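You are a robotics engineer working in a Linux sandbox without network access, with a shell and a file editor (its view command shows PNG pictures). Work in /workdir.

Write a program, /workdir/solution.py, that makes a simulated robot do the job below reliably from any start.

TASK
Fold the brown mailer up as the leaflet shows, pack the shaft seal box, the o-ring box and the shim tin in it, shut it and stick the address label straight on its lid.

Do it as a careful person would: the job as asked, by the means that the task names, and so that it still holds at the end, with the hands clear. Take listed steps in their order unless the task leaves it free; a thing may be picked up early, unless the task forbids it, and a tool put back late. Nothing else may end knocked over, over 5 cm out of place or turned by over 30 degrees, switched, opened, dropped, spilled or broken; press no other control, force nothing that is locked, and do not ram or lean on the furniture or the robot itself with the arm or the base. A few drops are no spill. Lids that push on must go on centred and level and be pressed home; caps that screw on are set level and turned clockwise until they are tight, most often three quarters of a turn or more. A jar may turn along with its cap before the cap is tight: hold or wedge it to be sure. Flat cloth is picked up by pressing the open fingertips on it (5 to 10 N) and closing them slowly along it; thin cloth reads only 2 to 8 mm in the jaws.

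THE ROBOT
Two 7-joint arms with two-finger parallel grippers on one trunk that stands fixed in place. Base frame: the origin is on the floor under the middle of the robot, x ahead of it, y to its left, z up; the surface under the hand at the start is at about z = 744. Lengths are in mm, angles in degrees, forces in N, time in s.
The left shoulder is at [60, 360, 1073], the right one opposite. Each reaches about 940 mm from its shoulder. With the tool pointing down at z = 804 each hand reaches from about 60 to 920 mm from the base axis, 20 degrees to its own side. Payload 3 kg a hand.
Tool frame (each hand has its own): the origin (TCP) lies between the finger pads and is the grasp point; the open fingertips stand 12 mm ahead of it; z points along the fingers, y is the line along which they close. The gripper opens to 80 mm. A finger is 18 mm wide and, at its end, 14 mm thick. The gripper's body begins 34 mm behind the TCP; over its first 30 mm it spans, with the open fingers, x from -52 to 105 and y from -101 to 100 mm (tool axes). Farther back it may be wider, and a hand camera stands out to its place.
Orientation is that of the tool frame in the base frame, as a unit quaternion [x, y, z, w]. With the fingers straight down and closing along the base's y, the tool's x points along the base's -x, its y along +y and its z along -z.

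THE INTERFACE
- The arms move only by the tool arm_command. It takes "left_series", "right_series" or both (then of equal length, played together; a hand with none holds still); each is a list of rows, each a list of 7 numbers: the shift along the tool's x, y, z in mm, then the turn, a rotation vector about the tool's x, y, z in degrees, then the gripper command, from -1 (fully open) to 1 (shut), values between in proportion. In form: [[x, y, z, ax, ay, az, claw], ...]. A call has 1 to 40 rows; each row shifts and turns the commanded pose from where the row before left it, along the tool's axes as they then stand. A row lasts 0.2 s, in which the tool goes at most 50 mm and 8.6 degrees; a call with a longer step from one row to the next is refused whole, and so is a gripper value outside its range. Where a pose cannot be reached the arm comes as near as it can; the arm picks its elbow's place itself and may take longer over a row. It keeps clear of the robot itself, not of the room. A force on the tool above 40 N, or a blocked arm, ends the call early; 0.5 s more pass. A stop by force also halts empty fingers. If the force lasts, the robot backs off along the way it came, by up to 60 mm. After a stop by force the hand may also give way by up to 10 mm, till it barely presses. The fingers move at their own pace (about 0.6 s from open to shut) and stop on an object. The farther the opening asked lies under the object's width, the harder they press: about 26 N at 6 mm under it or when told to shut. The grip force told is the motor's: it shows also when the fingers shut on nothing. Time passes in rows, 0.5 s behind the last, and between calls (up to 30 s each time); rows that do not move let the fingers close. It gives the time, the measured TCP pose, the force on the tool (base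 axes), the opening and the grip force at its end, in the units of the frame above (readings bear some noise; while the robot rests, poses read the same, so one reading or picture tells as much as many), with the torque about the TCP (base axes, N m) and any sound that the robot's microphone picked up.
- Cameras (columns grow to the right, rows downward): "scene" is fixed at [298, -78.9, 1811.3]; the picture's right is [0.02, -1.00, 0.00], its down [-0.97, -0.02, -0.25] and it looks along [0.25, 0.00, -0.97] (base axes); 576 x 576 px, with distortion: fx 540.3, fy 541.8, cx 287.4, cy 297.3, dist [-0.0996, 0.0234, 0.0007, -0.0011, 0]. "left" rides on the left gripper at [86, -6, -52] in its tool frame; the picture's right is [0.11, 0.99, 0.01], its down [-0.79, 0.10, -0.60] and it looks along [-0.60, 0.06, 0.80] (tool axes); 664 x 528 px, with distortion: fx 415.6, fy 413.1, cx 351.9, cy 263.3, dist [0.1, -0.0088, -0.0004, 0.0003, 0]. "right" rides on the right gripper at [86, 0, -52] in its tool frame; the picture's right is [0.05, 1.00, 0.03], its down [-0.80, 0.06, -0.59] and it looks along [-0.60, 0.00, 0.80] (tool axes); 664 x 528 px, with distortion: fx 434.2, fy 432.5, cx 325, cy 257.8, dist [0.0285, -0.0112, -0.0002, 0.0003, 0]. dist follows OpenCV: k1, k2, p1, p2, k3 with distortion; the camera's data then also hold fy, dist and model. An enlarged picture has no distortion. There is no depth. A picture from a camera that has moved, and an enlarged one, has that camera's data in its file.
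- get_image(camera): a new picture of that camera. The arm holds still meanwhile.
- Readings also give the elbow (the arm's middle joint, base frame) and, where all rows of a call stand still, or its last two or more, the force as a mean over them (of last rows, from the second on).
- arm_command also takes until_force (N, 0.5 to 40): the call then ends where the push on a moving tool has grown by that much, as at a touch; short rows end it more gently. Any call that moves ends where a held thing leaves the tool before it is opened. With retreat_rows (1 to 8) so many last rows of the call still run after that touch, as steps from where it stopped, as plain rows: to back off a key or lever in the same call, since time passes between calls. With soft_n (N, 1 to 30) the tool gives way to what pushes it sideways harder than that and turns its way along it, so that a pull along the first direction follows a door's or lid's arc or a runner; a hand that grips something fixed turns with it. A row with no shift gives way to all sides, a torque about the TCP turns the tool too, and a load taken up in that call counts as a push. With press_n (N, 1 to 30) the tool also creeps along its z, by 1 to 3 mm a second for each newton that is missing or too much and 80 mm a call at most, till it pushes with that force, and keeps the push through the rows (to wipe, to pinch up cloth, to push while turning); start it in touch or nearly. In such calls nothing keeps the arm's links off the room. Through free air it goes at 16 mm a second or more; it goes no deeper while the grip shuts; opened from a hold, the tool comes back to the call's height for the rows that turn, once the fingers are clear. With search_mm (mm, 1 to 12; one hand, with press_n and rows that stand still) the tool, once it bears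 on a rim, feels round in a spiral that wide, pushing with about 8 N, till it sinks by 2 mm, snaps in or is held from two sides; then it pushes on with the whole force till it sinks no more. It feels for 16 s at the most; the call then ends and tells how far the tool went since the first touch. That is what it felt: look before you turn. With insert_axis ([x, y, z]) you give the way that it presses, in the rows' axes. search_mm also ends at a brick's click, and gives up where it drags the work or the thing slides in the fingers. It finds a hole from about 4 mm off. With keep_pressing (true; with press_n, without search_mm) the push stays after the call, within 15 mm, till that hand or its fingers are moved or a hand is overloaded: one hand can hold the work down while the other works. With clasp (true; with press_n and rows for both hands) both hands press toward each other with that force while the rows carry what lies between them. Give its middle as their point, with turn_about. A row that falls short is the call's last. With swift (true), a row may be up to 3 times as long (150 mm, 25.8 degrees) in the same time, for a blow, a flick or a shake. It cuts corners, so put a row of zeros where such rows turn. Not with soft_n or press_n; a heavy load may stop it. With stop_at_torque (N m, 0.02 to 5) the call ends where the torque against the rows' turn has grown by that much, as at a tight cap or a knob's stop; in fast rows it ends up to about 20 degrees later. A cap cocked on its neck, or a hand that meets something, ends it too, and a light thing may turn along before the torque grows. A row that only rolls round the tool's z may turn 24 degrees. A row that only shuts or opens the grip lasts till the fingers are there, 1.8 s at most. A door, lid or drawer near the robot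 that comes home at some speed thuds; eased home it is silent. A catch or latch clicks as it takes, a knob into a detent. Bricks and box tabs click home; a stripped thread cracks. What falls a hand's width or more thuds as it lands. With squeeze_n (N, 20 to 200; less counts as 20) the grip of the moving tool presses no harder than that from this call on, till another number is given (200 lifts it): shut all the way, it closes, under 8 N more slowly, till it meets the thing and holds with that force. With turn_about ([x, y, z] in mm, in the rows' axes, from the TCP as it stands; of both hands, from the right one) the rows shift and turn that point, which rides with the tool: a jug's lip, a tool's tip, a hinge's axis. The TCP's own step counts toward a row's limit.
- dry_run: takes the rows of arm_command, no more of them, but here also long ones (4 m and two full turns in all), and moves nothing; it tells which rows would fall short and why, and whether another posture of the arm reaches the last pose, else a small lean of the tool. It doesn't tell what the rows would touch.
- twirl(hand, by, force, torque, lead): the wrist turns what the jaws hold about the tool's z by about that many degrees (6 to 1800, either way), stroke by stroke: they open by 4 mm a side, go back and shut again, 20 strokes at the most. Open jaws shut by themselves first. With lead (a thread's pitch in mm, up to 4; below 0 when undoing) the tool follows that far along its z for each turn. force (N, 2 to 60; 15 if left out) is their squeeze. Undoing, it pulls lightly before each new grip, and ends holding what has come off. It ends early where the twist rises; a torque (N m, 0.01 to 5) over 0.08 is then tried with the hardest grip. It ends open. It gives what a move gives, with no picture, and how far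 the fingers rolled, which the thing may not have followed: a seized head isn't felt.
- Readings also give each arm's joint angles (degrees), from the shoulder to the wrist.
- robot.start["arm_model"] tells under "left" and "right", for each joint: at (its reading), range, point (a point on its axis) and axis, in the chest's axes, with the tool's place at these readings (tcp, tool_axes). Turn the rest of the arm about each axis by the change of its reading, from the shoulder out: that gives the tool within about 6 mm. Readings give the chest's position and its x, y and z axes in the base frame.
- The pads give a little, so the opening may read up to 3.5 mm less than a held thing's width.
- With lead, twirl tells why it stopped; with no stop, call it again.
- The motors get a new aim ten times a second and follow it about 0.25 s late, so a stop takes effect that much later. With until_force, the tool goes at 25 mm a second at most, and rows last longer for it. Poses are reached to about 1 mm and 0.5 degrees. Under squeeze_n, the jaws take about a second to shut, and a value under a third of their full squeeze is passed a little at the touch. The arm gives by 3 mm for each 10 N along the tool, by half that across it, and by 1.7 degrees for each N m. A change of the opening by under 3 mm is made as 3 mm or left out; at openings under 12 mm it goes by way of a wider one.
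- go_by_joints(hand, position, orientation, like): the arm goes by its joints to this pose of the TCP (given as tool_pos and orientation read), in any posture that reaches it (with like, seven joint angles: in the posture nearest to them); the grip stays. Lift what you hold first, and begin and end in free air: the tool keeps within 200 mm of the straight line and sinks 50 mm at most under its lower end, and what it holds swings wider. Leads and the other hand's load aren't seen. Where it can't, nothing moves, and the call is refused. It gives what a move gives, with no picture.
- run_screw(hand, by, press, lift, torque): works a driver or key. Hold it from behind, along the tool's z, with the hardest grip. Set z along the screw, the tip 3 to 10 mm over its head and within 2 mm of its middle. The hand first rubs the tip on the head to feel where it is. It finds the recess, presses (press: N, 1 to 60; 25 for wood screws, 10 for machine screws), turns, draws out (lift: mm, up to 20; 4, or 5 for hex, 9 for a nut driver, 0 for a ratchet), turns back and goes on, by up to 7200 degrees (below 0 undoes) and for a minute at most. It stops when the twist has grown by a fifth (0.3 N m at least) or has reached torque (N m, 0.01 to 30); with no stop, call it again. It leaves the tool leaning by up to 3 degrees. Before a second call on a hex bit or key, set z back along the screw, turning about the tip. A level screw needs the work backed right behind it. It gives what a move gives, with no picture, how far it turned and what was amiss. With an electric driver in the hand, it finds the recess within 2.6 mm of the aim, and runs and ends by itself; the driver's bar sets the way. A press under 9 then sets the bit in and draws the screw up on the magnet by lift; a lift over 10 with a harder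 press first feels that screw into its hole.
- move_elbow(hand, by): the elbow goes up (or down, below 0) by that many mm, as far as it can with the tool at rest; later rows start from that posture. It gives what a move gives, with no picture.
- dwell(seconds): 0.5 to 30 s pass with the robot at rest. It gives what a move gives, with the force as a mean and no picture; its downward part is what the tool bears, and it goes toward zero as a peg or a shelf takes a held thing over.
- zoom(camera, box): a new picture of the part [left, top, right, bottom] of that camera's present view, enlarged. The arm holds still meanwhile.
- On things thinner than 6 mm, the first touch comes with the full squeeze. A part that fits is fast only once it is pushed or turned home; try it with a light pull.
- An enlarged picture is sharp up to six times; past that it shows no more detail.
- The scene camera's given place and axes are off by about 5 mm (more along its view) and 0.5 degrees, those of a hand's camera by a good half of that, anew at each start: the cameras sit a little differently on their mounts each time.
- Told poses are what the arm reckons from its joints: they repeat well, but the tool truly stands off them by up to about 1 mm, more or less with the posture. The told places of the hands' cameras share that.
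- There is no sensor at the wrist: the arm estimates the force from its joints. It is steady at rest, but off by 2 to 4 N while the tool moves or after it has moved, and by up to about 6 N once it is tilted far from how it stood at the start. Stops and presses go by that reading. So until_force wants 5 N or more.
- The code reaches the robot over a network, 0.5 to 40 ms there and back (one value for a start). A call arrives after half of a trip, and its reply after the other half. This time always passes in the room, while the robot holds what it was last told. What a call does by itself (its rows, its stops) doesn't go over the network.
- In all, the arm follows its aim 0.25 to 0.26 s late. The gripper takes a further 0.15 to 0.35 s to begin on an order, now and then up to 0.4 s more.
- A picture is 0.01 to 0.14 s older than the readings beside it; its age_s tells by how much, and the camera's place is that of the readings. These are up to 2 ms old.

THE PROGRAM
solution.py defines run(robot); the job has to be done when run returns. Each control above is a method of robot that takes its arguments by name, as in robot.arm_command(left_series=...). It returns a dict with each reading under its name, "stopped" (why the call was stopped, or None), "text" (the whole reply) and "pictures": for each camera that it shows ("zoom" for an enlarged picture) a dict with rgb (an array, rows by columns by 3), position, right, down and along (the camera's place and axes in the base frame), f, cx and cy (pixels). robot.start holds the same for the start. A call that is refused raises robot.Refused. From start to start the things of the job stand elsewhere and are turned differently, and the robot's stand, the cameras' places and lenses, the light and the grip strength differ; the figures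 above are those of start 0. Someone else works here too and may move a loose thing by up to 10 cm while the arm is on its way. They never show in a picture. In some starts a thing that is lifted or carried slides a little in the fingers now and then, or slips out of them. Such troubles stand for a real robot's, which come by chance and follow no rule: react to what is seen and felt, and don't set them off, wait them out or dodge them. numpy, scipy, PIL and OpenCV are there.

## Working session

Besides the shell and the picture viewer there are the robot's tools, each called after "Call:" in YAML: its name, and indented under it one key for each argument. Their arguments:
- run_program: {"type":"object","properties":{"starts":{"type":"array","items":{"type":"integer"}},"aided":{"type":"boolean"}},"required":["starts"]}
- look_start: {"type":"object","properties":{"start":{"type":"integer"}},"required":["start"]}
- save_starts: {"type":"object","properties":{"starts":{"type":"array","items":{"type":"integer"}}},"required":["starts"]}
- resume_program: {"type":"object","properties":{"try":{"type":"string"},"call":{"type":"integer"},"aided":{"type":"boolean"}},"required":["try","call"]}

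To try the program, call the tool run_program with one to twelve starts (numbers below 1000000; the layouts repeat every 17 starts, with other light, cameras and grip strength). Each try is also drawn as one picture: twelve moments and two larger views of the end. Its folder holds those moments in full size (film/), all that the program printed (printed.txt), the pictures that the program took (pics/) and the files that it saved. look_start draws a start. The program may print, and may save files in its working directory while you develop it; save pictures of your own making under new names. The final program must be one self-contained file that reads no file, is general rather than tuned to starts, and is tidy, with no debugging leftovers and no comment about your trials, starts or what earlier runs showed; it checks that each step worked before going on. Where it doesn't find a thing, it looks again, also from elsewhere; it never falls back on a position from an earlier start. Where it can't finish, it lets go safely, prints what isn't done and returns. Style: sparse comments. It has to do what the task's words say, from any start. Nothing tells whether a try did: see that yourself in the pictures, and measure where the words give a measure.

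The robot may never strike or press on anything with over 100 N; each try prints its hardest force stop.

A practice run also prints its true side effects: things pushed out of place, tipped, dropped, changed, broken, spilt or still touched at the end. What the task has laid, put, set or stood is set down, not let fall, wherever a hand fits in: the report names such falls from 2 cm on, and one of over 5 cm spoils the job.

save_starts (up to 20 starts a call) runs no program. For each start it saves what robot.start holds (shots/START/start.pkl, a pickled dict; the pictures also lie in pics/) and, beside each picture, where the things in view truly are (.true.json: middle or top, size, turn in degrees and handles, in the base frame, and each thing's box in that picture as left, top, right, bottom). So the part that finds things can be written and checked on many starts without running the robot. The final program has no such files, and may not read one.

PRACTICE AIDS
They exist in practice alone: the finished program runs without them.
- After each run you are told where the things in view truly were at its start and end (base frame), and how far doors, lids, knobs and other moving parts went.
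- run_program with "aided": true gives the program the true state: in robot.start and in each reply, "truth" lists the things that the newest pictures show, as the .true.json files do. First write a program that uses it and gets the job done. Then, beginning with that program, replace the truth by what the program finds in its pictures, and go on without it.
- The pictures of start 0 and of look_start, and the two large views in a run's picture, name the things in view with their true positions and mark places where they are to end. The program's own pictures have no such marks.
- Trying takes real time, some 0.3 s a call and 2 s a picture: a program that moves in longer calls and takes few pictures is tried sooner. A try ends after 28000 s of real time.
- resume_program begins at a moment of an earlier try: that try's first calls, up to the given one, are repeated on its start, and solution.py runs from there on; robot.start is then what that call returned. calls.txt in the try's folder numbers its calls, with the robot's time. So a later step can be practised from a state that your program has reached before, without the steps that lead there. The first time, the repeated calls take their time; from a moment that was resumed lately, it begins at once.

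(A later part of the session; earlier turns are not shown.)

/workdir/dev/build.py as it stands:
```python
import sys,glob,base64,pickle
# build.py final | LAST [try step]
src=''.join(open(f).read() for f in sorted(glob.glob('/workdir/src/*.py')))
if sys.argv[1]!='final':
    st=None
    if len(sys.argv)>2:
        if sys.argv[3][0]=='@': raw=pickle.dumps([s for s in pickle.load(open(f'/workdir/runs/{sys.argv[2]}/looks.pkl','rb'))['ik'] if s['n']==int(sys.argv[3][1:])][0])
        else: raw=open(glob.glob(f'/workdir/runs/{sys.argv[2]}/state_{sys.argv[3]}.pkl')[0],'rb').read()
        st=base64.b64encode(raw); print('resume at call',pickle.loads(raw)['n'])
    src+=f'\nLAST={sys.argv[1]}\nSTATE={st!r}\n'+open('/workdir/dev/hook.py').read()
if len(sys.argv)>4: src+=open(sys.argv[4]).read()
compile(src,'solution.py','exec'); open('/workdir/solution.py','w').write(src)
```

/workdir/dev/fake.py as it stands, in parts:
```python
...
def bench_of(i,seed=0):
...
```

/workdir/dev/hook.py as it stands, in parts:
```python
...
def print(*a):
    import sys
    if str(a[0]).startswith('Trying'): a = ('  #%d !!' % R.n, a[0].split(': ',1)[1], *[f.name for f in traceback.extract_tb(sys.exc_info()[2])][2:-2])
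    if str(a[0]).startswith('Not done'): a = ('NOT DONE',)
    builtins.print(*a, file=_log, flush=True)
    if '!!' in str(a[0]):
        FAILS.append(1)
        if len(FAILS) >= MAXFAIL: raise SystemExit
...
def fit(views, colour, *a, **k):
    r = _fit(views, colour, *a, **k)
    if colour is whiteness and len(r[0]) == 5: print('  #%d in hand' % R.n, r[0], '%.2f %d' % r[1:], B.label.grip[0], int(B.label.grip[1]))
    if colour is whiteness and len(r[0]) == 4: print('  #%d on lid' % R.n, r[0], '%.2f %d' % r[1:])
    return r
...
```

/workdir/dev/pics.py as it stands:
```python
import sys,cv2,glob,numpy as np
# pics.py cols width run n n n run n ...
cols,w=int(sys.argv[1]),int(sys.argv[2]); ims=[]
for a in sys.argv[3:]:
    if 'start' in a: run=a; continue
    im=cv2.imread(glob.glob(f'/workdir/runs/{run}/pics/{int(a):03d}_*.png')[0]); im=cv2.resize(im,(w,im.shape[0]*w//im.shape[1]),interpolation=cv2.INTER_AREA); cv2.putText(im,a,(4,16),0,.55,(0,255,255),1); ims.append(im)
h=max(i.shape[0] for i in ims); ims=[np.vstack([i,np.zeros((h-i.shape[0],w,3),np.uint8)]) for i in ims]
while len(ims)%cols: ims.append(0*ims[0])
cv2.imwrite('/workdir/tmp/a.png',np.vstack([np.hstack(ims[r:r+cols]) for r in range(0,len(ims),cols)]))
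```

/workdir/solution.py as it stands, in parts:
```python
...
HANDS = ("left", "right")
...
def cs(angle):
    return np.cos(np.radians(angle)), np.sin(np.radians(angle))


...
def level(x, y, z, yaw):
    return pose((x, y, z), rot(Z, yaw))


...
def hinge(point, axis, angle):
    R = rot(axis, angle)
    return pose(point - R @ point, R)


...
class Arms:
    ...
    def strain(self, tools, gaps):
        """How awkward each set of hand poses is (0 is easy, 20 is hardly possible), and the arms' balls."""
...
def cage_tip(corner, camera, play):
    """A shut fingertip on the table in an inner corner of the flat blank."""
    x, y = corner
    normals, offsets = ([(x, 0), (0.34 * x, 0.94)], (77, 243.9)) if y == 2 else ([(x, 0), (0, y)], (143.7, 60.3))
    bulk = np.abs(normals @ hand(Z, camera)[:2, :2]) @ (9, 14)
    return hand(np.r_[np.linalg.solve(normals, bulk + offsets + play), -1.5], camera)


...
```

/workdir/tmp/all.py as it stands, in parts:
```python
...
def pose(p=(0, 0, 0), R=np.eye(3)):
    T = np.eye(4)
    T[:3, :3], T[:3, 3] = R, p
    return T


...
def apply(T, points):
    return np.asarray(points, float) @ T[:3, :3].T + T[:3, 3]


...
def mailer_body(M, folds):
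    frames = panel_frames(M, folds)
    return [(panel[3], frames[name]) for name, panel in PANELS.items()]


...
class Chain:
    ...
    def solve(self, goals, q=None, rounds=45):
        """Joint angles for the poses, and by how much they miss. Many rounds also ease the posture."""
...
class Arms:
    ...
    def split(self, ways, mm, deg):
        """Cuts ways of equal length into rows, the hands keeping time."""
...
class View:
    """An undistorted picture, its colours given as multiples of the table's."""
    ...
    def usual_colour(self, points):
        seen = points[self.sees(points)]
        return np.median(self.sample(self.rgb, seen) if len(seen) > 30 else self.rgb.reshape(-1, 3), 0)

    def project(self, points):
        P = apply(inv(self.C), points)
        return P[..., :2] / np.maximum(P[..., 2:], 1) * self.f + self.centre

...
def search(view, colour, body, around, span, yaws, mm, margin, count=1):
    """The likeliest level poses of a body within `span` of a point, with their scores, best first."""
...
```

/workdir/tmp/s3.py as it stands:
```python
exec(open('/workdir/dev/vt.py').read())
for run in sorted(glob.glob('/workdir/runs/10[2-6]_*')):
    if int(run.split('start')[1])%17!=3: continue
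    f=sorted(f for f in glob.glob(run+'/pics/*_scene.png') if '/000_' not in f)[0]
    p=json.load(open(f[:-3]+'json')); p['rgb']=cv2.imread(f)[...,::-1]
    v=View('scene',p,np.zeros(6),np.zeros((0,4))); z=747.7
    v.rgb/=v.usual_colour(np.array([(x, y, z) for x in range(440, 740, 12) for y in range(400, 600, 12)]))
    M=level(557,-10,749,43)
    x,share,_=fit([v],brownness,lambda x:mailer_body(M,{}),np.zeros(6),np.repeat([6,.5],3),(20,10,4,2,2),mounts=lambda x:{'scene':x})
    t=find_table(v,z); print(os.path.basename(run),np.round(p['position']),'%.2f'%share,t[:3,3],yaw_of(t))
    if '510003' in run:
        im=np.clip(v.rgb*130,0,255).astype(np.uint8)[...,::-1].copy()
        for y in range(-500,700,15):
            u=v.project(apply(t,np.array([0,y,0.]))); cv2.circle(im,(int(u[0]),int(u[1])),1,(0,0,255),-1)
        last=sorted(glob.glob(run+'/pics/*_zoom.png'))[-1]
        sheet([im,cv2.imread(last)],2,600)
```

View /workdir/tmp/a.png

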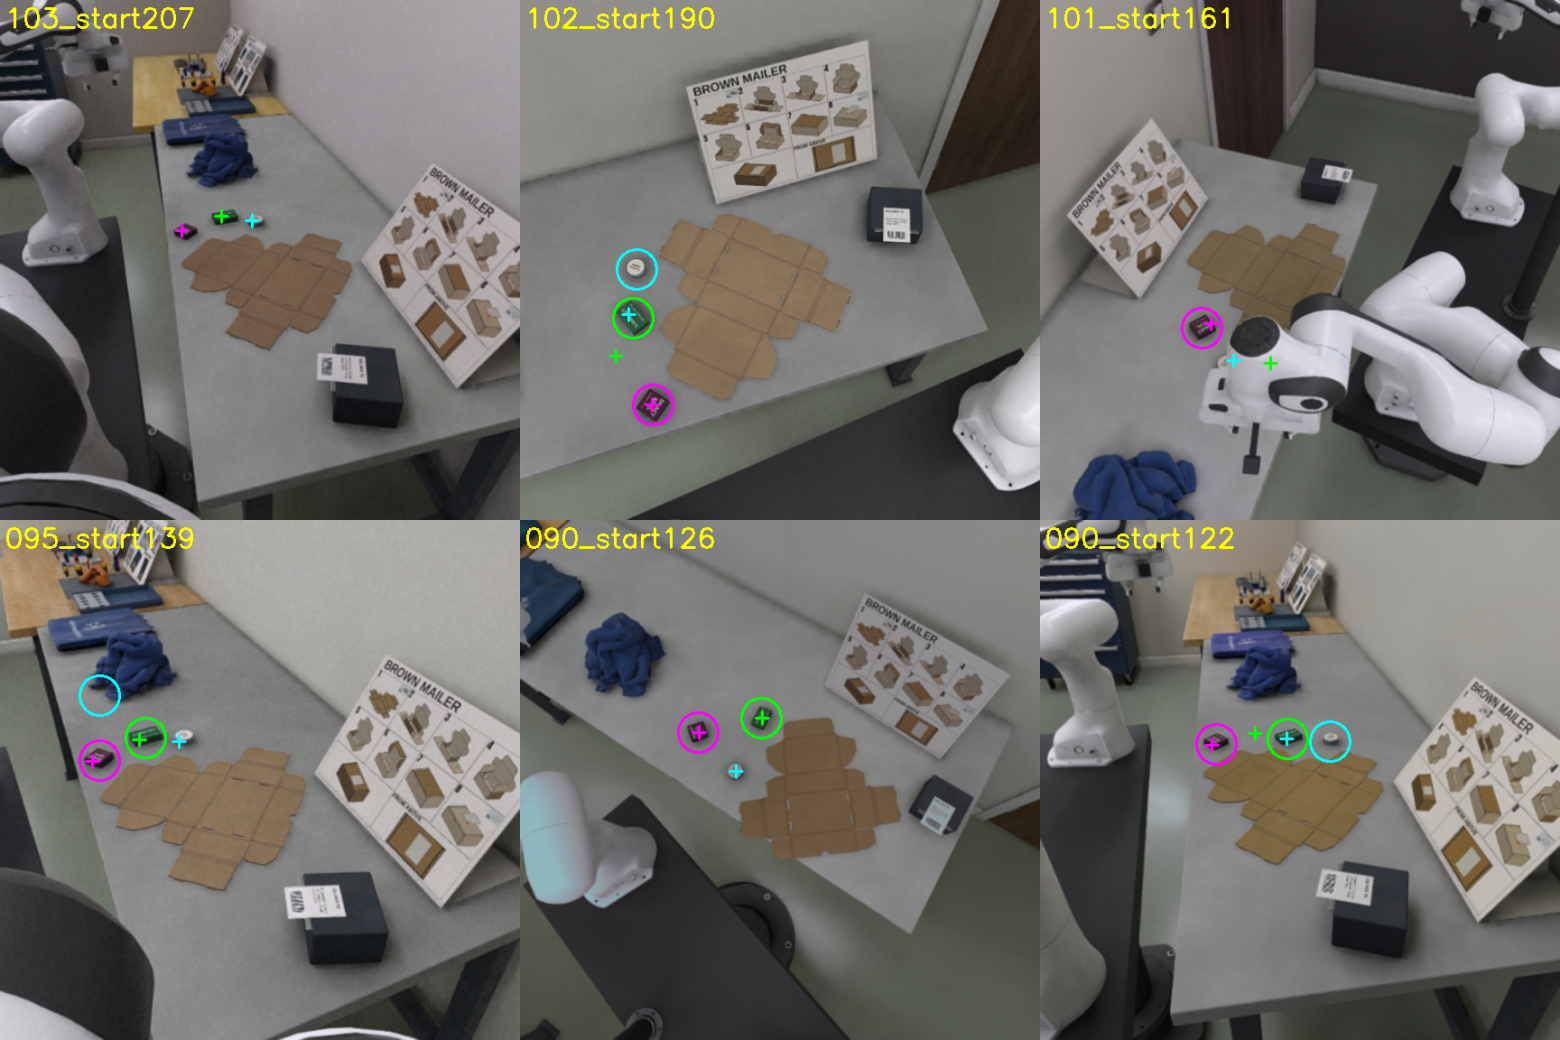

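```bash
cd /workdir && sed -i '1a import os' tmp/s3.py && OMP_NUM_THREADS=1 python3 tmp/s3.py && python3 dev/pics.py 3 400 106_start510003 141 159 169 187 197 217; grep -n "CAGES" -A3 src/d_scripts.py; grep -n "def cage_tip" -A8 src/d_scripts.py
```

```text
102_start173 [ 271.   -2. 1848.] 0.97 [265.  -23.2 747.7] -5.0
102_start190 [  -0.  142. 2113.] 0.95 [265.  -23.2 747.7] -5.0
103_start207 [ 227. -770. 1423.] 0.97 [265.  -23.2 747.7] -5.0
104_start4032 [ 305. -598. 1636.] 0.97 [265.  -23.2 747.7] -5.0
106_start4049 [ 158.  -29. 2182.] 0.96 [265.  -23.2 747.7] -5.0
106_start510003 [ 137.  -33. 2178.] 0.94 [265.  -23.2 747.7] -5.0
361:CAGES = [pair[::order] for x in (1, -1) for pair in (((x, -1), (-x, 1)), ((x, -1), (-x, 2))) for order in (1, -1)]
353:def cage_tip(corner, camera, play):
354-    """A shut fingertip on the table in an inner corner of the flat blank."""
355-    x, y = corner
356-    normals, offsets = ([(x, 0), (0.34 * x, 0.94)], (77, 243.9)) if y == 2 else ([(x, 0), (0, y)], (143.7, 60.3))
357-    bulk = np.abs(normals @ hand(Z, camera)[:2, :2]) @ (9, 14)
358-    return hand(np.r_[np.linalg.solve(normals, bulk + offsets + play), -1.5], camera)
359-
360-
361-CAGES = [pair[::order] for x in (1, -1) for pair in (((x, -1), (-x, 1)), ((x, -1), (-x, 2))) for order in (1, -1)]
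```

View /workdir/tmp/a.png

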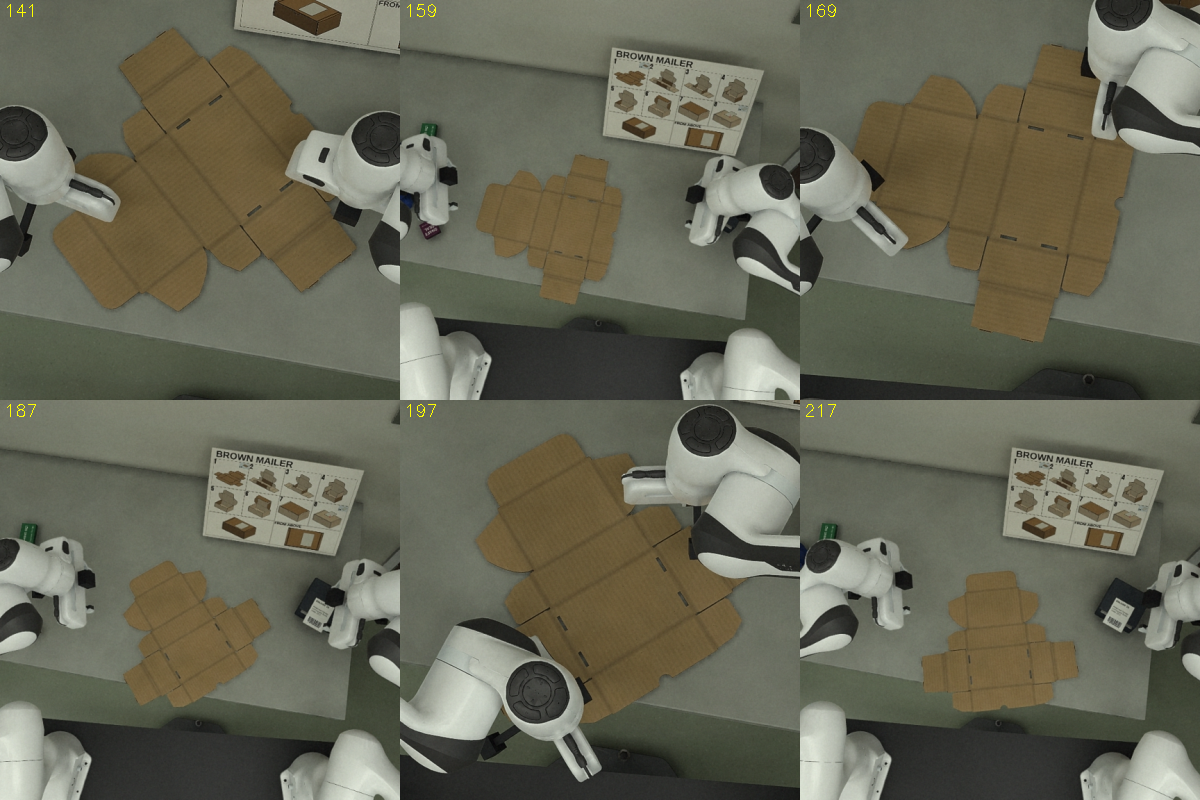

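```bash
cd /workdir && cat > tmp/cg.py <<'EOF'
exec(open('/workdir/dev/fake.py').read())
b=bench_of(3,1); A=b.arms
for x in (349,330,310):
    M=level(x,-17,b.z+1.5,-80); print(x)
    for h in HANDS:
        for corner in ((1,-1),(-1,-1)):
            o=[]
            for lean in (0,15,30):
                T=np.array([M@cage_tip(corner,cs(a),2) for a in range(0,360,30)])
                T=np.array([hinge(t[:3,3],Y,lean)@t for t in T])
                c=A.strain({h:T},{h:0})[0]; o.append('lean%d %.0f@%d'%(lean,c.min(),30*c.argmin()))
            print('  ',h,corner,*o)
EOF
OMP_NUM_THREADS=1 python3 tmp/cg.py; for r in runs/10[3-6]_*; do echo -n "$(basename $r | cut -d_ -f2 | cut -c6-):$(ls $r/pics/*_scene.png | xargs -n1 basename | cut -d_ -f1 | tail -n +3 | tr '\n' ',') "; done; echo; python3 dev/build.py 1 && python3 -c "import ast;ast.parse(open('/workdir/solution.py').read());print('dev build ok')"
```

```text
349
   left (1, -1) lean0 0@30 lean15 0@30 lean30 0@60
   left (-1, -1) lean0 26@180 lean15 11@90 lean30 0@90
   right (1, -1) lean0 26@270 lean15 7@90 lean30 0@0
   right (-1, -1) lean0 0@0 lean15 0@0 lean30 0@0
330
   left (1, -1) lean0 0@30 lean15 0@30 lean30 0@60
   left (-1, -1) lean0 38@180 lean15 21@180 lean30 2@90
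   right (1, -1) lean0 42@270 lean15 18@90 lean30 0@90
   right (-1, -1) lean0 0@0 lean15 0@0 lean30 0@0
310
   left (1, -1) lean0 0@30 lean15 0@30 lean30 0@30
   left (-1, -1) lean0 53@180 lean15 34@180 lean30 8@90
   right (1, -1) lean0 62@270 lean15 35@90 lean30 3@90
   right (-1, -1) lean0 0@90 lean15 0@90 lean30 0@90
204: 205: 206: 207:106,135,176,740, 208: 209: 210: 211: 212: 213: 214: 215: 216: 217: 218: 219: 220:097,110,178,192,257, 4029: 4030:140, 4031: 4032: 4033: 4034: 4035: 220: 4036: 4037: 4038: 4039: 4040: 4041: 4042: 4043: 4044: 4045: 4046: 4047: 4048: 4049: 4050:718, 4051: 4052: 510001:092,376,388,418, 510003:159,187,217, 510004: 510005: 510008: 510015: 
dev build ok
```

Call:
run_program:
  starts: [510003]
  aided: true

```text
start 510003: the program ran to its end; ended at 329 s after 203 calls; force stops 1, the hardest at 61 N; side effects: none; picture: runs/107_start510003/film.png
truly, at the start (base frame, mm): brown mailer middle [557.0, -10.0, 749.0], turned 43.0 degrees; shaft seal box middle [350.0, 300.0, 757.0], turned 125.0 degrees; brown mailer inside top [555.0, -7.0, 751.0], turned 43.0 degrees; o-ring box middle [479.0, 342.0, 757.0], turned 1.0 degrees; shim tin middle [562.0, 287.0, 757.0], turned 91.0 degrees; address label middle [513.0, -346.0, 823.0], turned -117.0 degrees; brown mailer right lid wing middle [513.0, 194.0, 749.0], turned to 0.0 degrees (shut 90.0, open 0.0); mailer leaflet middle [840.0, -211.0, 881.0], turned -95.0 degrees; brown mailer front wall middle [619.0, -76.0, 749.0], turned to 0.0 degrees (shut 90.0, open 0.0); brown mailer tuck flap middle [378.0, 184.0, 749.0], turned to -0.0 degrees (shut 90.0, open 0.0); brown mailer right back ear middle [582.0, 134.0, 749.0], turned to 0.0 degrees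 (shut 90.0, open 0.0); brown mailer left front ear middle [533.0, -154.0, 749.0], turned to -0.0 degrees (shut 90.0, open 0.0); brown mailer lid middle [436.0, 122.0, 749.0], turned to -0.0 degrees (shut 90.0, open 0.0); label feeder middle [549.0, -364.0, 785.0], turned -117.0 degrees; brown mailer right front ear middle [703.0, 3.0, 749.0], turned to -0.0 degrees (shut 90.0, open 0.0); brown mailer left outer wall middle [466.0, -95.0, 749.0], turned to -0.0 degrees (shut 90.0, open 0.0)
truly, at the end (base frame, mm): brown mailer middle [367.0, -70.0, 749.0], turned -84.0 degrees; shaft seal box middle [460.0, 498.0, 757.0], turned 124.0 degrees; brown mailer inside top [371.0, -69.0, 751.0], turned -84.0 degrees; o-ring box middle [740.0, 580.0, 757.0], turned 1.0 degrees; shim tin middle [640.0, 521.0, 757.0], turned 91.0 degrees; address label middle [513.0, -346.0, 823.0], turned -117.0 degrees; label feeder middle [549.0, -364.0, 785.0], turned -117.0 degrees; brown mailer right inner wall middle [387.0, -263.0, 749.0], turned to 0.0 degrees (shut 90.0, open 0.0); brown mailer right wall top middle [383.0, -229.0, 749.0], turned to 0.0 degrees (shut 90.0, open 0.0); brown mailer left inner wall middle [347.0, 124.0, 750.0], turned to 0.0 degrees (shut 90.0, open 0.0); brown mailer left back ear middle [443.0, 55.0, 750.0], turned to 1.3 degrees (shut 90.0, open 0.0); brown mailer right front ear middle [312.0, -192.0, 778.0], turned to 0.5 degrees (shut 90.0, open 0.0); brown mailer left wall top middle [350.0, 89.0, 750.0], turned to 0.0 degrees (shut 90.0, open 0.0); brown mailer right back ear middle [467.0, -176.0, 750.0], turned to 0.5 degrees (shut 90.0, open 0.0); brown mailer right outer wall middle [380.0, -194.0, 749.0], turned to 0.0 degrees (shut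 90.0, open 0.0); brown mailer left lid wing middle [535.0, 54.0, 750.0], turned to 1.4 degrees (shut 90.0, open 0.0)
truly, parts that move: brown mailer right lid wing turns from 90 (shut) to 0 (open) degrees: 0 at the start, 0 to 0.4 on the way, 0.4 at the end; brown mailer front wall turns from 90 (shut) to 0 (open) degrees: 0 at the start, 0 to 127.5 on the way, 74.2 at the end; brown mailer tuck flap turns from 90 (shut) to 0 (open) degrees: -0 at the start, -0 to -0 on the way, 0 at the end; brown mailer right back ear turns from 90 (shut) to 0 (open) degrees: 0 at the start, 0 to 0.5 on the way, 0.5 at the end; brown mailer left front ear turns from 90 (shut) to 0 (open) degrees: -0 at the start, -0 to 0.1 on the way, 0.1 at the end; brown mailer lid turns from 90 (shut) to 0 (open) degrees: -0 at the start, -0 to 0.1 on the way, 0 at the end; brown mailer right front ear turns from 90 (shut) to 0 (open) degrees: -0 at the start, -0 to 0.7 on the way, 0.5 at the end; brown mailer left outer wall turns from 90 (shut) to 0 (open) degrees: -0 at the start, -0.1 to 2.1 on the way, 0.6 at the end
```

```bash
cd /workdir && cp tmp/final_106.py solution.py; cut -c1-230 runs/107_start510003/log.txt | head -40; cat dev/mv.sh; grep -h "feel" runs/10[12]_*/log.txt | cut -c1-80 | head -5
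```

```text
[0] #0 t0 
  #45 feel 2.6 z745.6/747.5
[1] #53 t84 (265,-25,-6) z748.2
  #53 route (557,-10,43) -> (362,-70,-86)
  #60 aside shim tin (562,288,-0) -> (640,520,-0)
  #72 aside o-ring box (480,342,1) -> (740,580,1)
  #87 aside shaft seal box (350,301,35) -> (460,500,35)
  #103 feel 0.0 0.1 z748.2/747.5
  #112 look 0.94 moved(4,0,1)
  #115 route (410,49,-30) -> (364,-72,-86)
  #130 feel 0.1 0.1 z748.2/747.5
  #144 look 0.97 moved(1,6,1)
  #147 route (392,-46,-79) -> (362,-71,-86)
  #159 STOP row 15 (left hand): 61 N 
  #160 feel 0.1 0.2 z748.2/747.5
  #166 look 0.97 moved(-4,5,2)
  #200 look 0.96 moved(2,-0,-1) F75
[2] #203 t329 
end #203 t329 cpu 27 real 333
#!/bin/bash
awk -v a=$2 -v b=$3 '{n=substr($1,2)+0; if(n>=a&&n<=b)print}' /workdir/runs/$1/moves.txt | sed 's/-0\b/0/g' | cut -c1-200
  #52 feel -0.4 z737.5/737.5
  #106 feel -0.8 0.4 z737.1/737.5
  #129 feel -0.8 -3.4 z737.1/737.5
  #42 feel -0.1 z733.9/733.5
  #58 feel 0.4 0.3 z733.8/733.5
```

```bash
cd /workdir && cat > tmp/st.py <<'EOF'
import glob,re,os
for r in sorted(glob.glob('/workdir/runs/09[05]_*')+glob.glob('/workdir/runs/10[127]_*'),key=lambda r:int(r.split('start')[1])%17):
    L=open(r+'/log.txt').read().split('\n'); o=[]; step=0; other=[]
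    for i,l in enumerate(L):
        if l.startswith('['): step=int(l[1:l.index(']')])
        if 'STOP' in l:
            n=re.search(r'(\d+) N',l); n=n[1] if n else '?'
            if 'feel' in ''.join(L[i+1:i+3]): o.append('!'+n)
            elif n!='?': other.append('%d:%s'%(step,n))
        if step==1 and 'feel' in l:
            nxt=[m for m in L[i+1:i+4] if 'look' in m]
            o.append('f'+','.join(l.split('feel ')[1].split()[:2])+(re.search(r'moved(\(.*?\))',nxt[0])[1] if nxt and 'moved' in nxt[0] else ''))
    print(int(r.split('start')[1])%17,os.path.basename(r)[:3],*o,'|',*other)
EOF
python3 tmp/st.py | cut -c1-150
```

```text
0 095 f-0.9,0.1(0,7,1) |
0 101 f-0.1,-0.0(0,5,1) |
1 095 |
1 101 f-0.8,0.4(12,13,-8) f-0.8,-3.4(15,0,-3) |
1 102 f-0.7,-0.1(-0,3,-1) |
2 095 f-0.6,-0.5(-0,5,1) | 2:40
2 102 f0.4,0.2(0,6,1) |
3 090 f0.1,0.0(10,-1,2) f-0.2,0.1(0,-4,0) f-5.7,0.2(-2,3,1) | 2:40
3 095 f-0.1,0.2(11,-0,2) f-0.2,0.2(0,-4,1) f-5.5,0.1(-3,2,1) |
3 102 f0.9,0.1(11,-1,3) f0.6,0.3(0,-5,1) f-4.9,0.1(-3,2,2) |
3 102 f0.5,0.0(10,-1,2) f0.5,0.0(-1,-5,1) f-5.4,0.1(-4,2,2) |
3 101 f0.4,0.3(8,-2,2) !55 f0.5,0.4(1,-5,1) f-5.4,0.3(-3,2,2) | 1:40
3 107 f0.0,0.1(4,0,1) f0.1,0.1(1,6,1) !61 f0.1,0.2(-4,5,2) |
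4 095 f0.1,-0.0 | 2:40 3:45 3:46 3:44 3:41
4 090 f0.0,0.2(-1,3,-0) |
4 101 f0.4,0.3(-0,3,-0) | 2:42
4 101 f0.0,0.1(-2,3,-0) | 2:40
5 095 f0.5,0.5(1,3,-0) |
5 102 !62 f-0.1,0.0(-1,3,0) | 2:40
6 090 f0.6,0.6(0,7,2) |
6 095 f0.8,0.3(0,6,1) |
6 102 f0.2,0.2(-1,6,1) |
6 102 f-0.0,0.2(-0,6,1) | 3:40
7 090 f0.6,0.2(0,6,0) |
7 101 f-0.2,-0.2(-1,10,1) f0.0,0.2(-1,5,1) |
7 102 f-0.5,0.3(0,10,1) f-0.5,0.1(0,3,1) |
8 090 f-0.2,0.2(0,6,1) | 4:44
8 101 f0.3,0.1(-0,6,0) | 1:40
8 102 f-0.0,0.3(-0,6,1) |
8 102 f-0.9,0.0(-0,5,1) |
9 095 f0.5,0.2(-2,3,-0) |
9 090 f-0.1,-0.1(0,-3,-0) |
10 090 f-0.1,0.0(3,-1,-0) | 2:62
10 101 f0.3,-0.1(2,-3,-0) |
11 090 f0.4,0.4(-2,1,-2) |
11 101 f-0.3,-4.3(-3,-1,-3) |
12 090 f0.3,0.3(1,5,-1) | 2:40
12 095 |
12 101 f0.3,0.3(3,-1,-1) |
13 090 f0.3,-0.0(1,7,1) |
13 101 f0.2,0.3(0,5,1) | 1:40
14 095 f0.2,0.3(-0,5,1) |
15 090 f0.2,0.4(-0,6,1) |
15 095 f0.1,0.1(-0,4,0) | 1:40 2:40
15 101 f-0.7,-0.1(0,4,1) | 10:115
15 102 f-0.7,-0.1(0,4,1) |
15 102 f0.2,0.4(0,5,1) |
16 090 f-0.8,-0.4(-1,10,1) |
16 095 f-0.0,0.2(0,10,1) | 1:49
```

```bash
cd /workdir && cat > tmp/s4.py <<'EOF'
exec(open('/workdir/dev/vt.py').read())
def load(run,n,k):
    f=f'/workdir/runs/{run}/pics/{n:03d}_{k}.png'; p=json.load(open(f[:-3]+'json')); p['rgb']=cv2.imread(f)[...,::-1]
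    return View(k,p,np.zeros(6),np.zeros((0,4)))
for run,ns,z in (('106_start510003',(159,187,217),747.7),('103_start207',(106,135,176),747.7),('104_start4030',(140,),737),('106_start510001',(92,),737)):
    for n in ns:
        v=load(run,n,'scene'); v.rgb/=v.usual_colour(np.array([(x, y, z) for x in range(440, 740, 12) for y in range(300, 600, 12)]))
        (s,x),=search(v,brownness,mailer_body(pose(),{}),np.array([580,50,z+1.5]),(520,750),np.arange(-180,180,4),5,20)
        x,share,_=fit([v],brownness,lambda x:mailer_body(level(x[0],x[1],z+1.5,x[2]),{}),x[[0,1,3]],(20,20,10)); M=level(x[0],x[1],z+1.5,x[2])
        w=load(run,n-3,'zoom'); ray=w.C[:3,:3]@np.r_[(w.size/2-.5-w.centre)/w.f,1]; target=v.project(w.C[:3,3]+1000*ray)
        c=apply(M,(0,60,0)); c0=c.copy()
        mid=lambda c:(lambda uv:(uv.min(0)+uv.max(0))/2-1)(v.project(c+290*np.vstack([np.eye(3),-X,-Y])*[1,1,.7]))
        for _ in range(5): c[:2]+=np.linalg.solve(np.c_[mid(c+X)-mid(c),mid(c+Y)-mid(c)],target-mid(c))
        print(run,n,x,'%.2f'%share,'centre - expected',(c0-c)[:2])
EOF
OMP_NUM_THREADS=1 python3 tmp/s4.py; dev/mv.sh 107_start510003 100 108; grep -n "feel\|felt" src/*.py dev/hook.py | cut -c1-150
```

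```text
106_start510003 159 [481.6  64.9  -7.9] 0.89 centre - expected [56.9 47.6]
106_start510003 187 [414.  -10.1 -53.8] 0.83 centre - expected [32.3 51.2]
106_start510003 217 [366.6 -19.5 -79.3] 0.79 centre - expected [ 8.  59.5]
103_start207 106 [ 905.4 -155.7   53.1] 0.10 centre - expected [ 341.7 -152.1]
103_start207 135 [ 422.8 -104.8   55.5] 0.05 centre - expected [-67.1 -76.7]
103_start207 176 [ 302.4  -87.9 -123.3] 0.01 centre - expected [-105.3 -116.3]
104_start4030 140 [ 450.3  210.3 -119.6] 0.94 centre - expected [45.1 30.5]
#102  L(101,248,8) f(-1,0,2) g0 j38 R(-165,-76,9) f(-1,1,0) g0 j44 M(0,1,-1)/0 t0 
#103  L(101,249,-1) f(-1,4,19) g0 j39 R(-165,-76,-1) f(-4,-1,14) g0 j43 M(0,1,-1)/0 t0 
#104  L(101,249,-1) f(-1,1,2) g0 j39 R(-165,-76,0) f(-1,1,1) g0 j43 M(0,1,-1)/0 t0 
#105  L(171,275,-1) f(1,1,0) g0 j41 R(-190,88,0) f(-2,0,0) g0 j37 M(-10,87,-1)/-23 t0 
#106  L(199,144,-1) f(1,0,2) g0 j37 R(-189,268,0) f(-2,1,0) g0 j45 M(-61,141,-1)/-68 t0 
#107  L(193,125,-1) f(0,0,3) g0 j36 R(-183,281,0) f(-1,1,0) g0 j44 M(-67,144,-1)/-73 t0 
#108  L(99,248,0) f(0,0,2) g0 j35 R(-163,-76,1) f(0,-1,1) g0 j45 M(4,1,-1)/1 t0 
src/b_arms.py:229:    def feel(self, tools):
src/e_bench.py:222:        rise = self.arms.feel({"right": spot})["right"]
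src/f_job.py:28:        return {h: up(np.reshape(frames, (-1, 4, 4)) @ cage_tip(*tips[h], play), height + felt[h]) for h in HANDS}
src/f_job.py:30:    felt = dict.fromkeys(HANDS, 0)
src/f_job.py:38:    felt = arms.feel({h: T[0] for h, T in at(bench.M, 7, 0).items()})
src/f_job.py:39:    felt = {h: min(rise, 1.5) if rise > -2.5 else 1 for h, rise in felt.items()}  # a tip may be past the table's edge
dev/hook.py:107:@wrap_method(Arms, 'feel')
dev/hook.py:109:    r = old(a, tools); m = R.truth.get('brown mailer'); print('  #%d feel' % R.n, *['%.1f' % v for v in r.values()], 'z%.1f/%s' % (B.zTraceback (most recent call last):
  File "/workdir/tmp/s4.py", line 10, in <module>
    w=load(run,n-3,'zoom'); ray=w.C[:3,:3]@np.r_[(w.size/2-.5-w.centre)/w.f,1]; target=v.project(w.C[:3,3]+1000*ray)
  File "/workdir/tmp/s4.py", line 3, in load
    f=f'/workdir/runs/{run}/pics/{n:03d}_{k}.png'; p=json.load(open(f[:-3]+'json')); p['rgb']=cv2.imread(f)[...,::-1]
                                                               ~~~~^^^^^^^^^^^^^^^
FileNotFoundError: [Errno 2] No such file or directory: '/workdir/runs/106_start510001/pics/089_zoom.json'
```

```bash
cd /workdir && awk '$1>=118 && $1<=137{printf "%s:%s%s ",$1,$2,substr($4,1,1)}' runs/106_start510003/calls.txt; cat > solution.py <<'EOF'
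def run(robot):
    s = robot.start
    for h in ("left", "right"):
        print(h, s[h + "_tool_pos"], s[h + "_ft_force"], s[h + "_grip_width"], s["stopped"])
    for c in ("left", "right", "scene"):
        robot.get_image(camera=c)
EOF
```

```text
118:184.0g 119:185.5a 120:190.3a 121:191.6a 122:200.3a 123:208.8a 124:209.9a 125:210.9a 126:211.8a 127:214.0a 128:216.9a 129:216.9z 130:217.0g 131:217.0g 132:217.2g 133:221.1a 134:222.1a 135:225.6a 136:226.7m 137:228.0a 
```

Call:
resume_program:
  try: "106_start510003"
  call: 122

```text
start 510003: the program ran to its end; ended at 200 s after 3 calls; force stops 0; side effects: so mailer flap is still touched; picture: runs/108_start510003/film.png
truly, at the start (base frame, mm): brown mailer middle [557.0, -10.0, 749.0], turned 43.0 degrees; shaft seal box middle [350.0, 300.0, 757.0], turned 125.0 degrees; brown mailer inside top [555.0, -7.0, 751.0], turned 43.0 degrees; o-ring box middle [479.0, 342.0, 757.0], turned 1.0 degrees; shim tin middle [562.0, 287.0, 757.0], turned 91.0 degrees; address label middle [513.0, -346.0, 823.0], turned -117.0 degrees; brown mailer right lid wing middle [513.0, 194.0, 749.0], turned to 0.0 degrees (shut 90.0, open 0.0); mailer leaflet middle [840.0, -211.0, 881.0], turned -95.0 degrees; brown mailer front wall middle [619.0, -76.0, 749.0], turned to 0.0 degrees (shut 90.0, open 0.0); brown mailer tuck flap middle [378.0, 184.0, 749.0], turned to -0.0 degrees (shut 90.0, open 0.0); brown mailer right back ear middle [582.0, 134.0, 749.0], turned to 0.0 degrees (shut 90.0, open 0.0); brown mailer left front ear middle [533.0, -154.0, 749.0], turned to -0.0 degrees (shut 90.0, open 0.0); brown mailer lid middle [436.0, 122.0, 749.0], turned to -0.0 degrees (shut 90.0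, open 0.0); label feeder middle [549.0, -364.0, 785.0], turned -117.0 degrees; brown mailer right front ear middle [703.0, 3.0, 749.0], turned to -0.0 degrees (shut 90.0, open 0.0); brown mailer left outer wall middle [466.0, -95.0, 749.0], turned to -0.0 degrees (shut 90.0, open 0.0)
truly, at the end (base frame, mm): brown mailer middle [499.0, 24.0, 749.0], turned 17.0 degrees; shaft seal box middle [419.0, 499.0, 757.0], turned 124.0 degrees; brown mailer inside top [498.0, 28.0, 751.0], turned 17.0 degrees; o-ring box middle [721.0, 560.0, 757.0], turned 1.0 degrees; shim tin middle [619.0, 521.0, 757.0], turned 91.0 degrees; address label middle [513.0, -346.0, 823.0], turned -117.0 degrees; brown mailer left front ear middle [415.0, -95.0, 749.0], turned to 0.0 degrees (shut 90.0, open 0.0); brown mailer left inner wall middle [314.0, -33.0, 749.0], turned to 0.0 degrees (shut 90.0, open 0.0); brown mailer right lid wing middle [547.0, 228.0, 749.0], turned to 0.0 degrees (shut 90.0, open 0.0); brown mailer left wall top middle [347.0, -23.0, 749.0], turned to 0.0 degrees (shut 90.0, open 0.0); brown mailer tuck flap middle [421.0, 277.0, 749.0], turned to 0.0 degrees (shut 90.0, open 0.0); brown mailer left outer wall middle [380.0, -13.0, 749.0], turned to -0.0 degrees (shut 90.0, open 0.0); brown mailer lid middle [446.0, 196.0, 749.0], turned to 0.0 degrees (shut 90.0, open 0.0); brown mailer right back ear middle [584.0, 144.0, 749.0], turned to 0.0 degrees (shut 90.0, open 0.0); brown mailer left back ear middle [362.0, 75.0, 749.0], turned to 0.0 degrees (shut 90.0, open 0.0); brown mailer back wall middle [473.0, 111.0, 749.0], turned to -0.0 degrees (shut 90.0, open 0.0)
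truly, parts that move: brown mailer right lid wing turns from 90 (shut) to 0 (open) degrees: 0 at the start, 0 to 0 on the way, 0 at the end; brown mailer front wall turns from 90 (shut) to 0 (open) degrees: 0 at the start, 0 to 0 on the way, 0 at the end; brown mailer tuck flap turns from 90 (shut) to 0 (open) degrees: -0 at the start, -0 to -0 on the way, 0 at the end; brown mailer right back ear turns from 90 (shut) to 0 (open) degrees: 0 at the start, 0 to 0 on the way, 0 at the end; brown mailer left front ear turns from 90 (shut) to 0 (open) degrees: -0 at the start, -0 to -0 on the way, 0 at the end; brown mailer lid turns from 90 (shut) to 0 (open) degrees: -0 at the start, -0 to -0 on the way, 0 at the end; brown mailer right front ear turns from 90 (shut) to 0 (open) degrees: -0 at the start, -0 to -0 on the way, -0 at the end; brown mailer left outer wall turns from 90 (shut) to 0 (open) degrees: -0 at the start, -0 to -0 on the way, -0 at the end
left [501.5, 284.2, 763.5] [-1.4, -1.2, 0.7] 0.0 None
right [345.5, -96.6, 761.5] [-0.8, -0.3, 0.5] 0.0 None
```

```bash
cd /workdir && cp tmp/final_106.py solution.py && wc -l solution.py && grep -n "def slide" -A95 src/f_job.py
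```

```text
2020 solution.py
5:def slide(bench, route):
6-    """Slides the flat blank, caged between two fingertips, as far along the route as one cage reaches."""
7-    arms, options = bench.arms, []
8-    cameras = [cs(angle) for angle in range(0, 360, 30)]
9-
10-    def worth(cost):
11-        count = np.argmax(np.r_[cost, np.inf] > max(16, min(cost[0] + 4, 25)))
12-        return count - 0.1 * cost[:max(count, 1)].mean(), count
13-
14-    for cage in CAGES:
15-        tips = {}
16-        for h, corner in zip(HANDS, cage):
17-            tips[h] = corner, max(cameras, key=lambda camera: worth(
18-                arms.strain({h: route @ cage_tip(corner, camera, 2)}, {h: 0})[0]
19-                + 3 - 3 * OUTWARD[h] * route[:, 1, :2] @ camera))
20-        tools = {h: route @ cage_tip(*tips[h], 2) for h in HANDS}
21-        cost = arms.strain(tools, dict.fromkeys(HANDS, 0))[0]
22-        cost += 60 * (0.6 - unit((tools["left"] - tools["right"])[:, :3, 3])[:, 1]).clip(0)
23-        options.append((worth(cost), tips))
24-    (_, count), tips = max(options, key=lambda option: option[0])
25-    require(count > 1, "there is no way to slide the blank")
26-
27-    def at(frames, play, height):
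28-        return {h: up(np.reshape(frames, (-1, 4, 4)) @ cage_tip(*tips[h], play), height + felt[h]) for h in HANDS}
29-
30-    felt = dict.fromkeys(HANDS, 0)
31-    bench.make_room(np.vstack([hand_balls(T, 0) for T in at(route[:count], 7, 0).values()]), 12)
32-    bench.stand_back()
33-    for h, T in at(route[0], 7, 50).items():
34-        bench.travel(h, T[0], 0)
35-    bench.look()
36-    if np.abs(np.concatenate(step(bench.M, route[0]))).max() > 6:
37-        return
38-    felt = arms.feel({h: T[0] for h, T in at(bench.M, 7, 0).items()})
39-    felt = {h: min(rise, 1.5) if rise > -2.5 else 1 for h, rise in felt.items()}  # a tip may be past the table's edge
40-    arms.move(at(bench.M, 7, 1.3), mm=3, rest=1)
41-    arms.move(at([bench.M, *route[1:count]], 2, 1.3), mm=5, deg=2)
42-    bench.M = route[count - 1]
43-    arms.move(at(bench.M, 6, 2), mm=3)
44-    arms.move(at(bench.M, 6, 30), mm=15)
45-    bench.stand_back()
46-    bench.look()
47-
48-
49-def raise_front_wall(bench):
50-    script = front_script(128)
51-    plans = []
52-    for side in (1, -1):
53-        lip = pose((55 * side, -121.5, 0))
54-        places = [bench.table @ level(-25, y, 1.5, yaw) @ inv(lip) for y in range(-300, 400, 20)
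55-                  for yaw in (-100, -90, -80)]
56-        moments = key_moments(script, side) + key_moments([work(cage_tip((1, -1), (1, 0), 2))], side)
57-        plans.append((*bench.best_place(moments, [M for M in places if M[1, 3] > -130]), side, lip, moments))
58-    goal, _, side, lip, moments = min(plans, key=lambda plan: plan[1])
59-    for _ in range(6):
60-        offset, turn = step(bench.M, goal)
61-        if np.linalg.norm(offset) < 15 and abs(turn[2]) < 5 and -35 < bench.depth((bench.M @ lip)[:3, 3]) < -18:
62-            break
63-        route = bench.route(goal @ pose(4 * unit(-step(goal, bench.M)[0] * [1, 1, 0])))  # the cage has some play
64-        bench.clear_for(route, moments, 40)
65-        slide(bench, route)
66-    else:
67-        raise Trouble("the blank does not come to the table's edge")
68-    crew = Crew(bench, side)
69-    bench.stand_back()
70-    with crew.folding({"front": (75, 0, 110)}):
71-        crew.play(script)
72-    require(bench.folds["front"] > 60, "the front wall does not stand")
73-
74-
75-def easier_crew(bench, grip, script, sequels=([],)):
76-    """The crew for a script, and the one of some sets of later moments that goes best with it."""
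77-    def cost(crew, later):
78-        moments = key_moments([hold(grip)] + script, crew.side) + later
79-        return bench.best_place(moments)[1] + min(crew.reach_cost(grip), 16)
80-
81-    return min(((Crew(bench, side), later) for side in (1, -1) for later in sequels), key=lambda pair: cost(*pair))
82-
83-
84-def raise_back_wall(bench):
85-    folds = bench.folds
86-    creasing = {side: key_moments(back_over_script(42, 156), side) for side in (1, -1)}
87-
88-    def grip():
89-        return front_grip(folds["front"], lean=-5)
90-
91-    if folds["back"] < 25:
92-        crew, later = easier_crew(bench, grip(), back_lift_script(folds["front"]), creasing.values())
93-        crew.take(grip, back_lift_script(folds["front"]), later)
94-        with crew.folding({"back": (40, 0, 90)}):
95-            crew.play(back_lift_script(crew.front))
96-        require(folds["back"] > 25, "the back wall did not come up")
97-    crew = Crew(bench, min(creasing, key=lambda side: bench.rate(bench.M[None], creasing[side])[0]))
98-    with crew.folding({"back": (88, 20, 125), "lid": (4, -15, 50), "front": (folds["front"], 40, 110),
99-                       ("back ear", 1): (-14,), ("back ear", -1): (-14,)}):
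100-        crew.play(back_over_script(min(folds["back"], 80), 156 if folds["back"] < 65 else 159))
```

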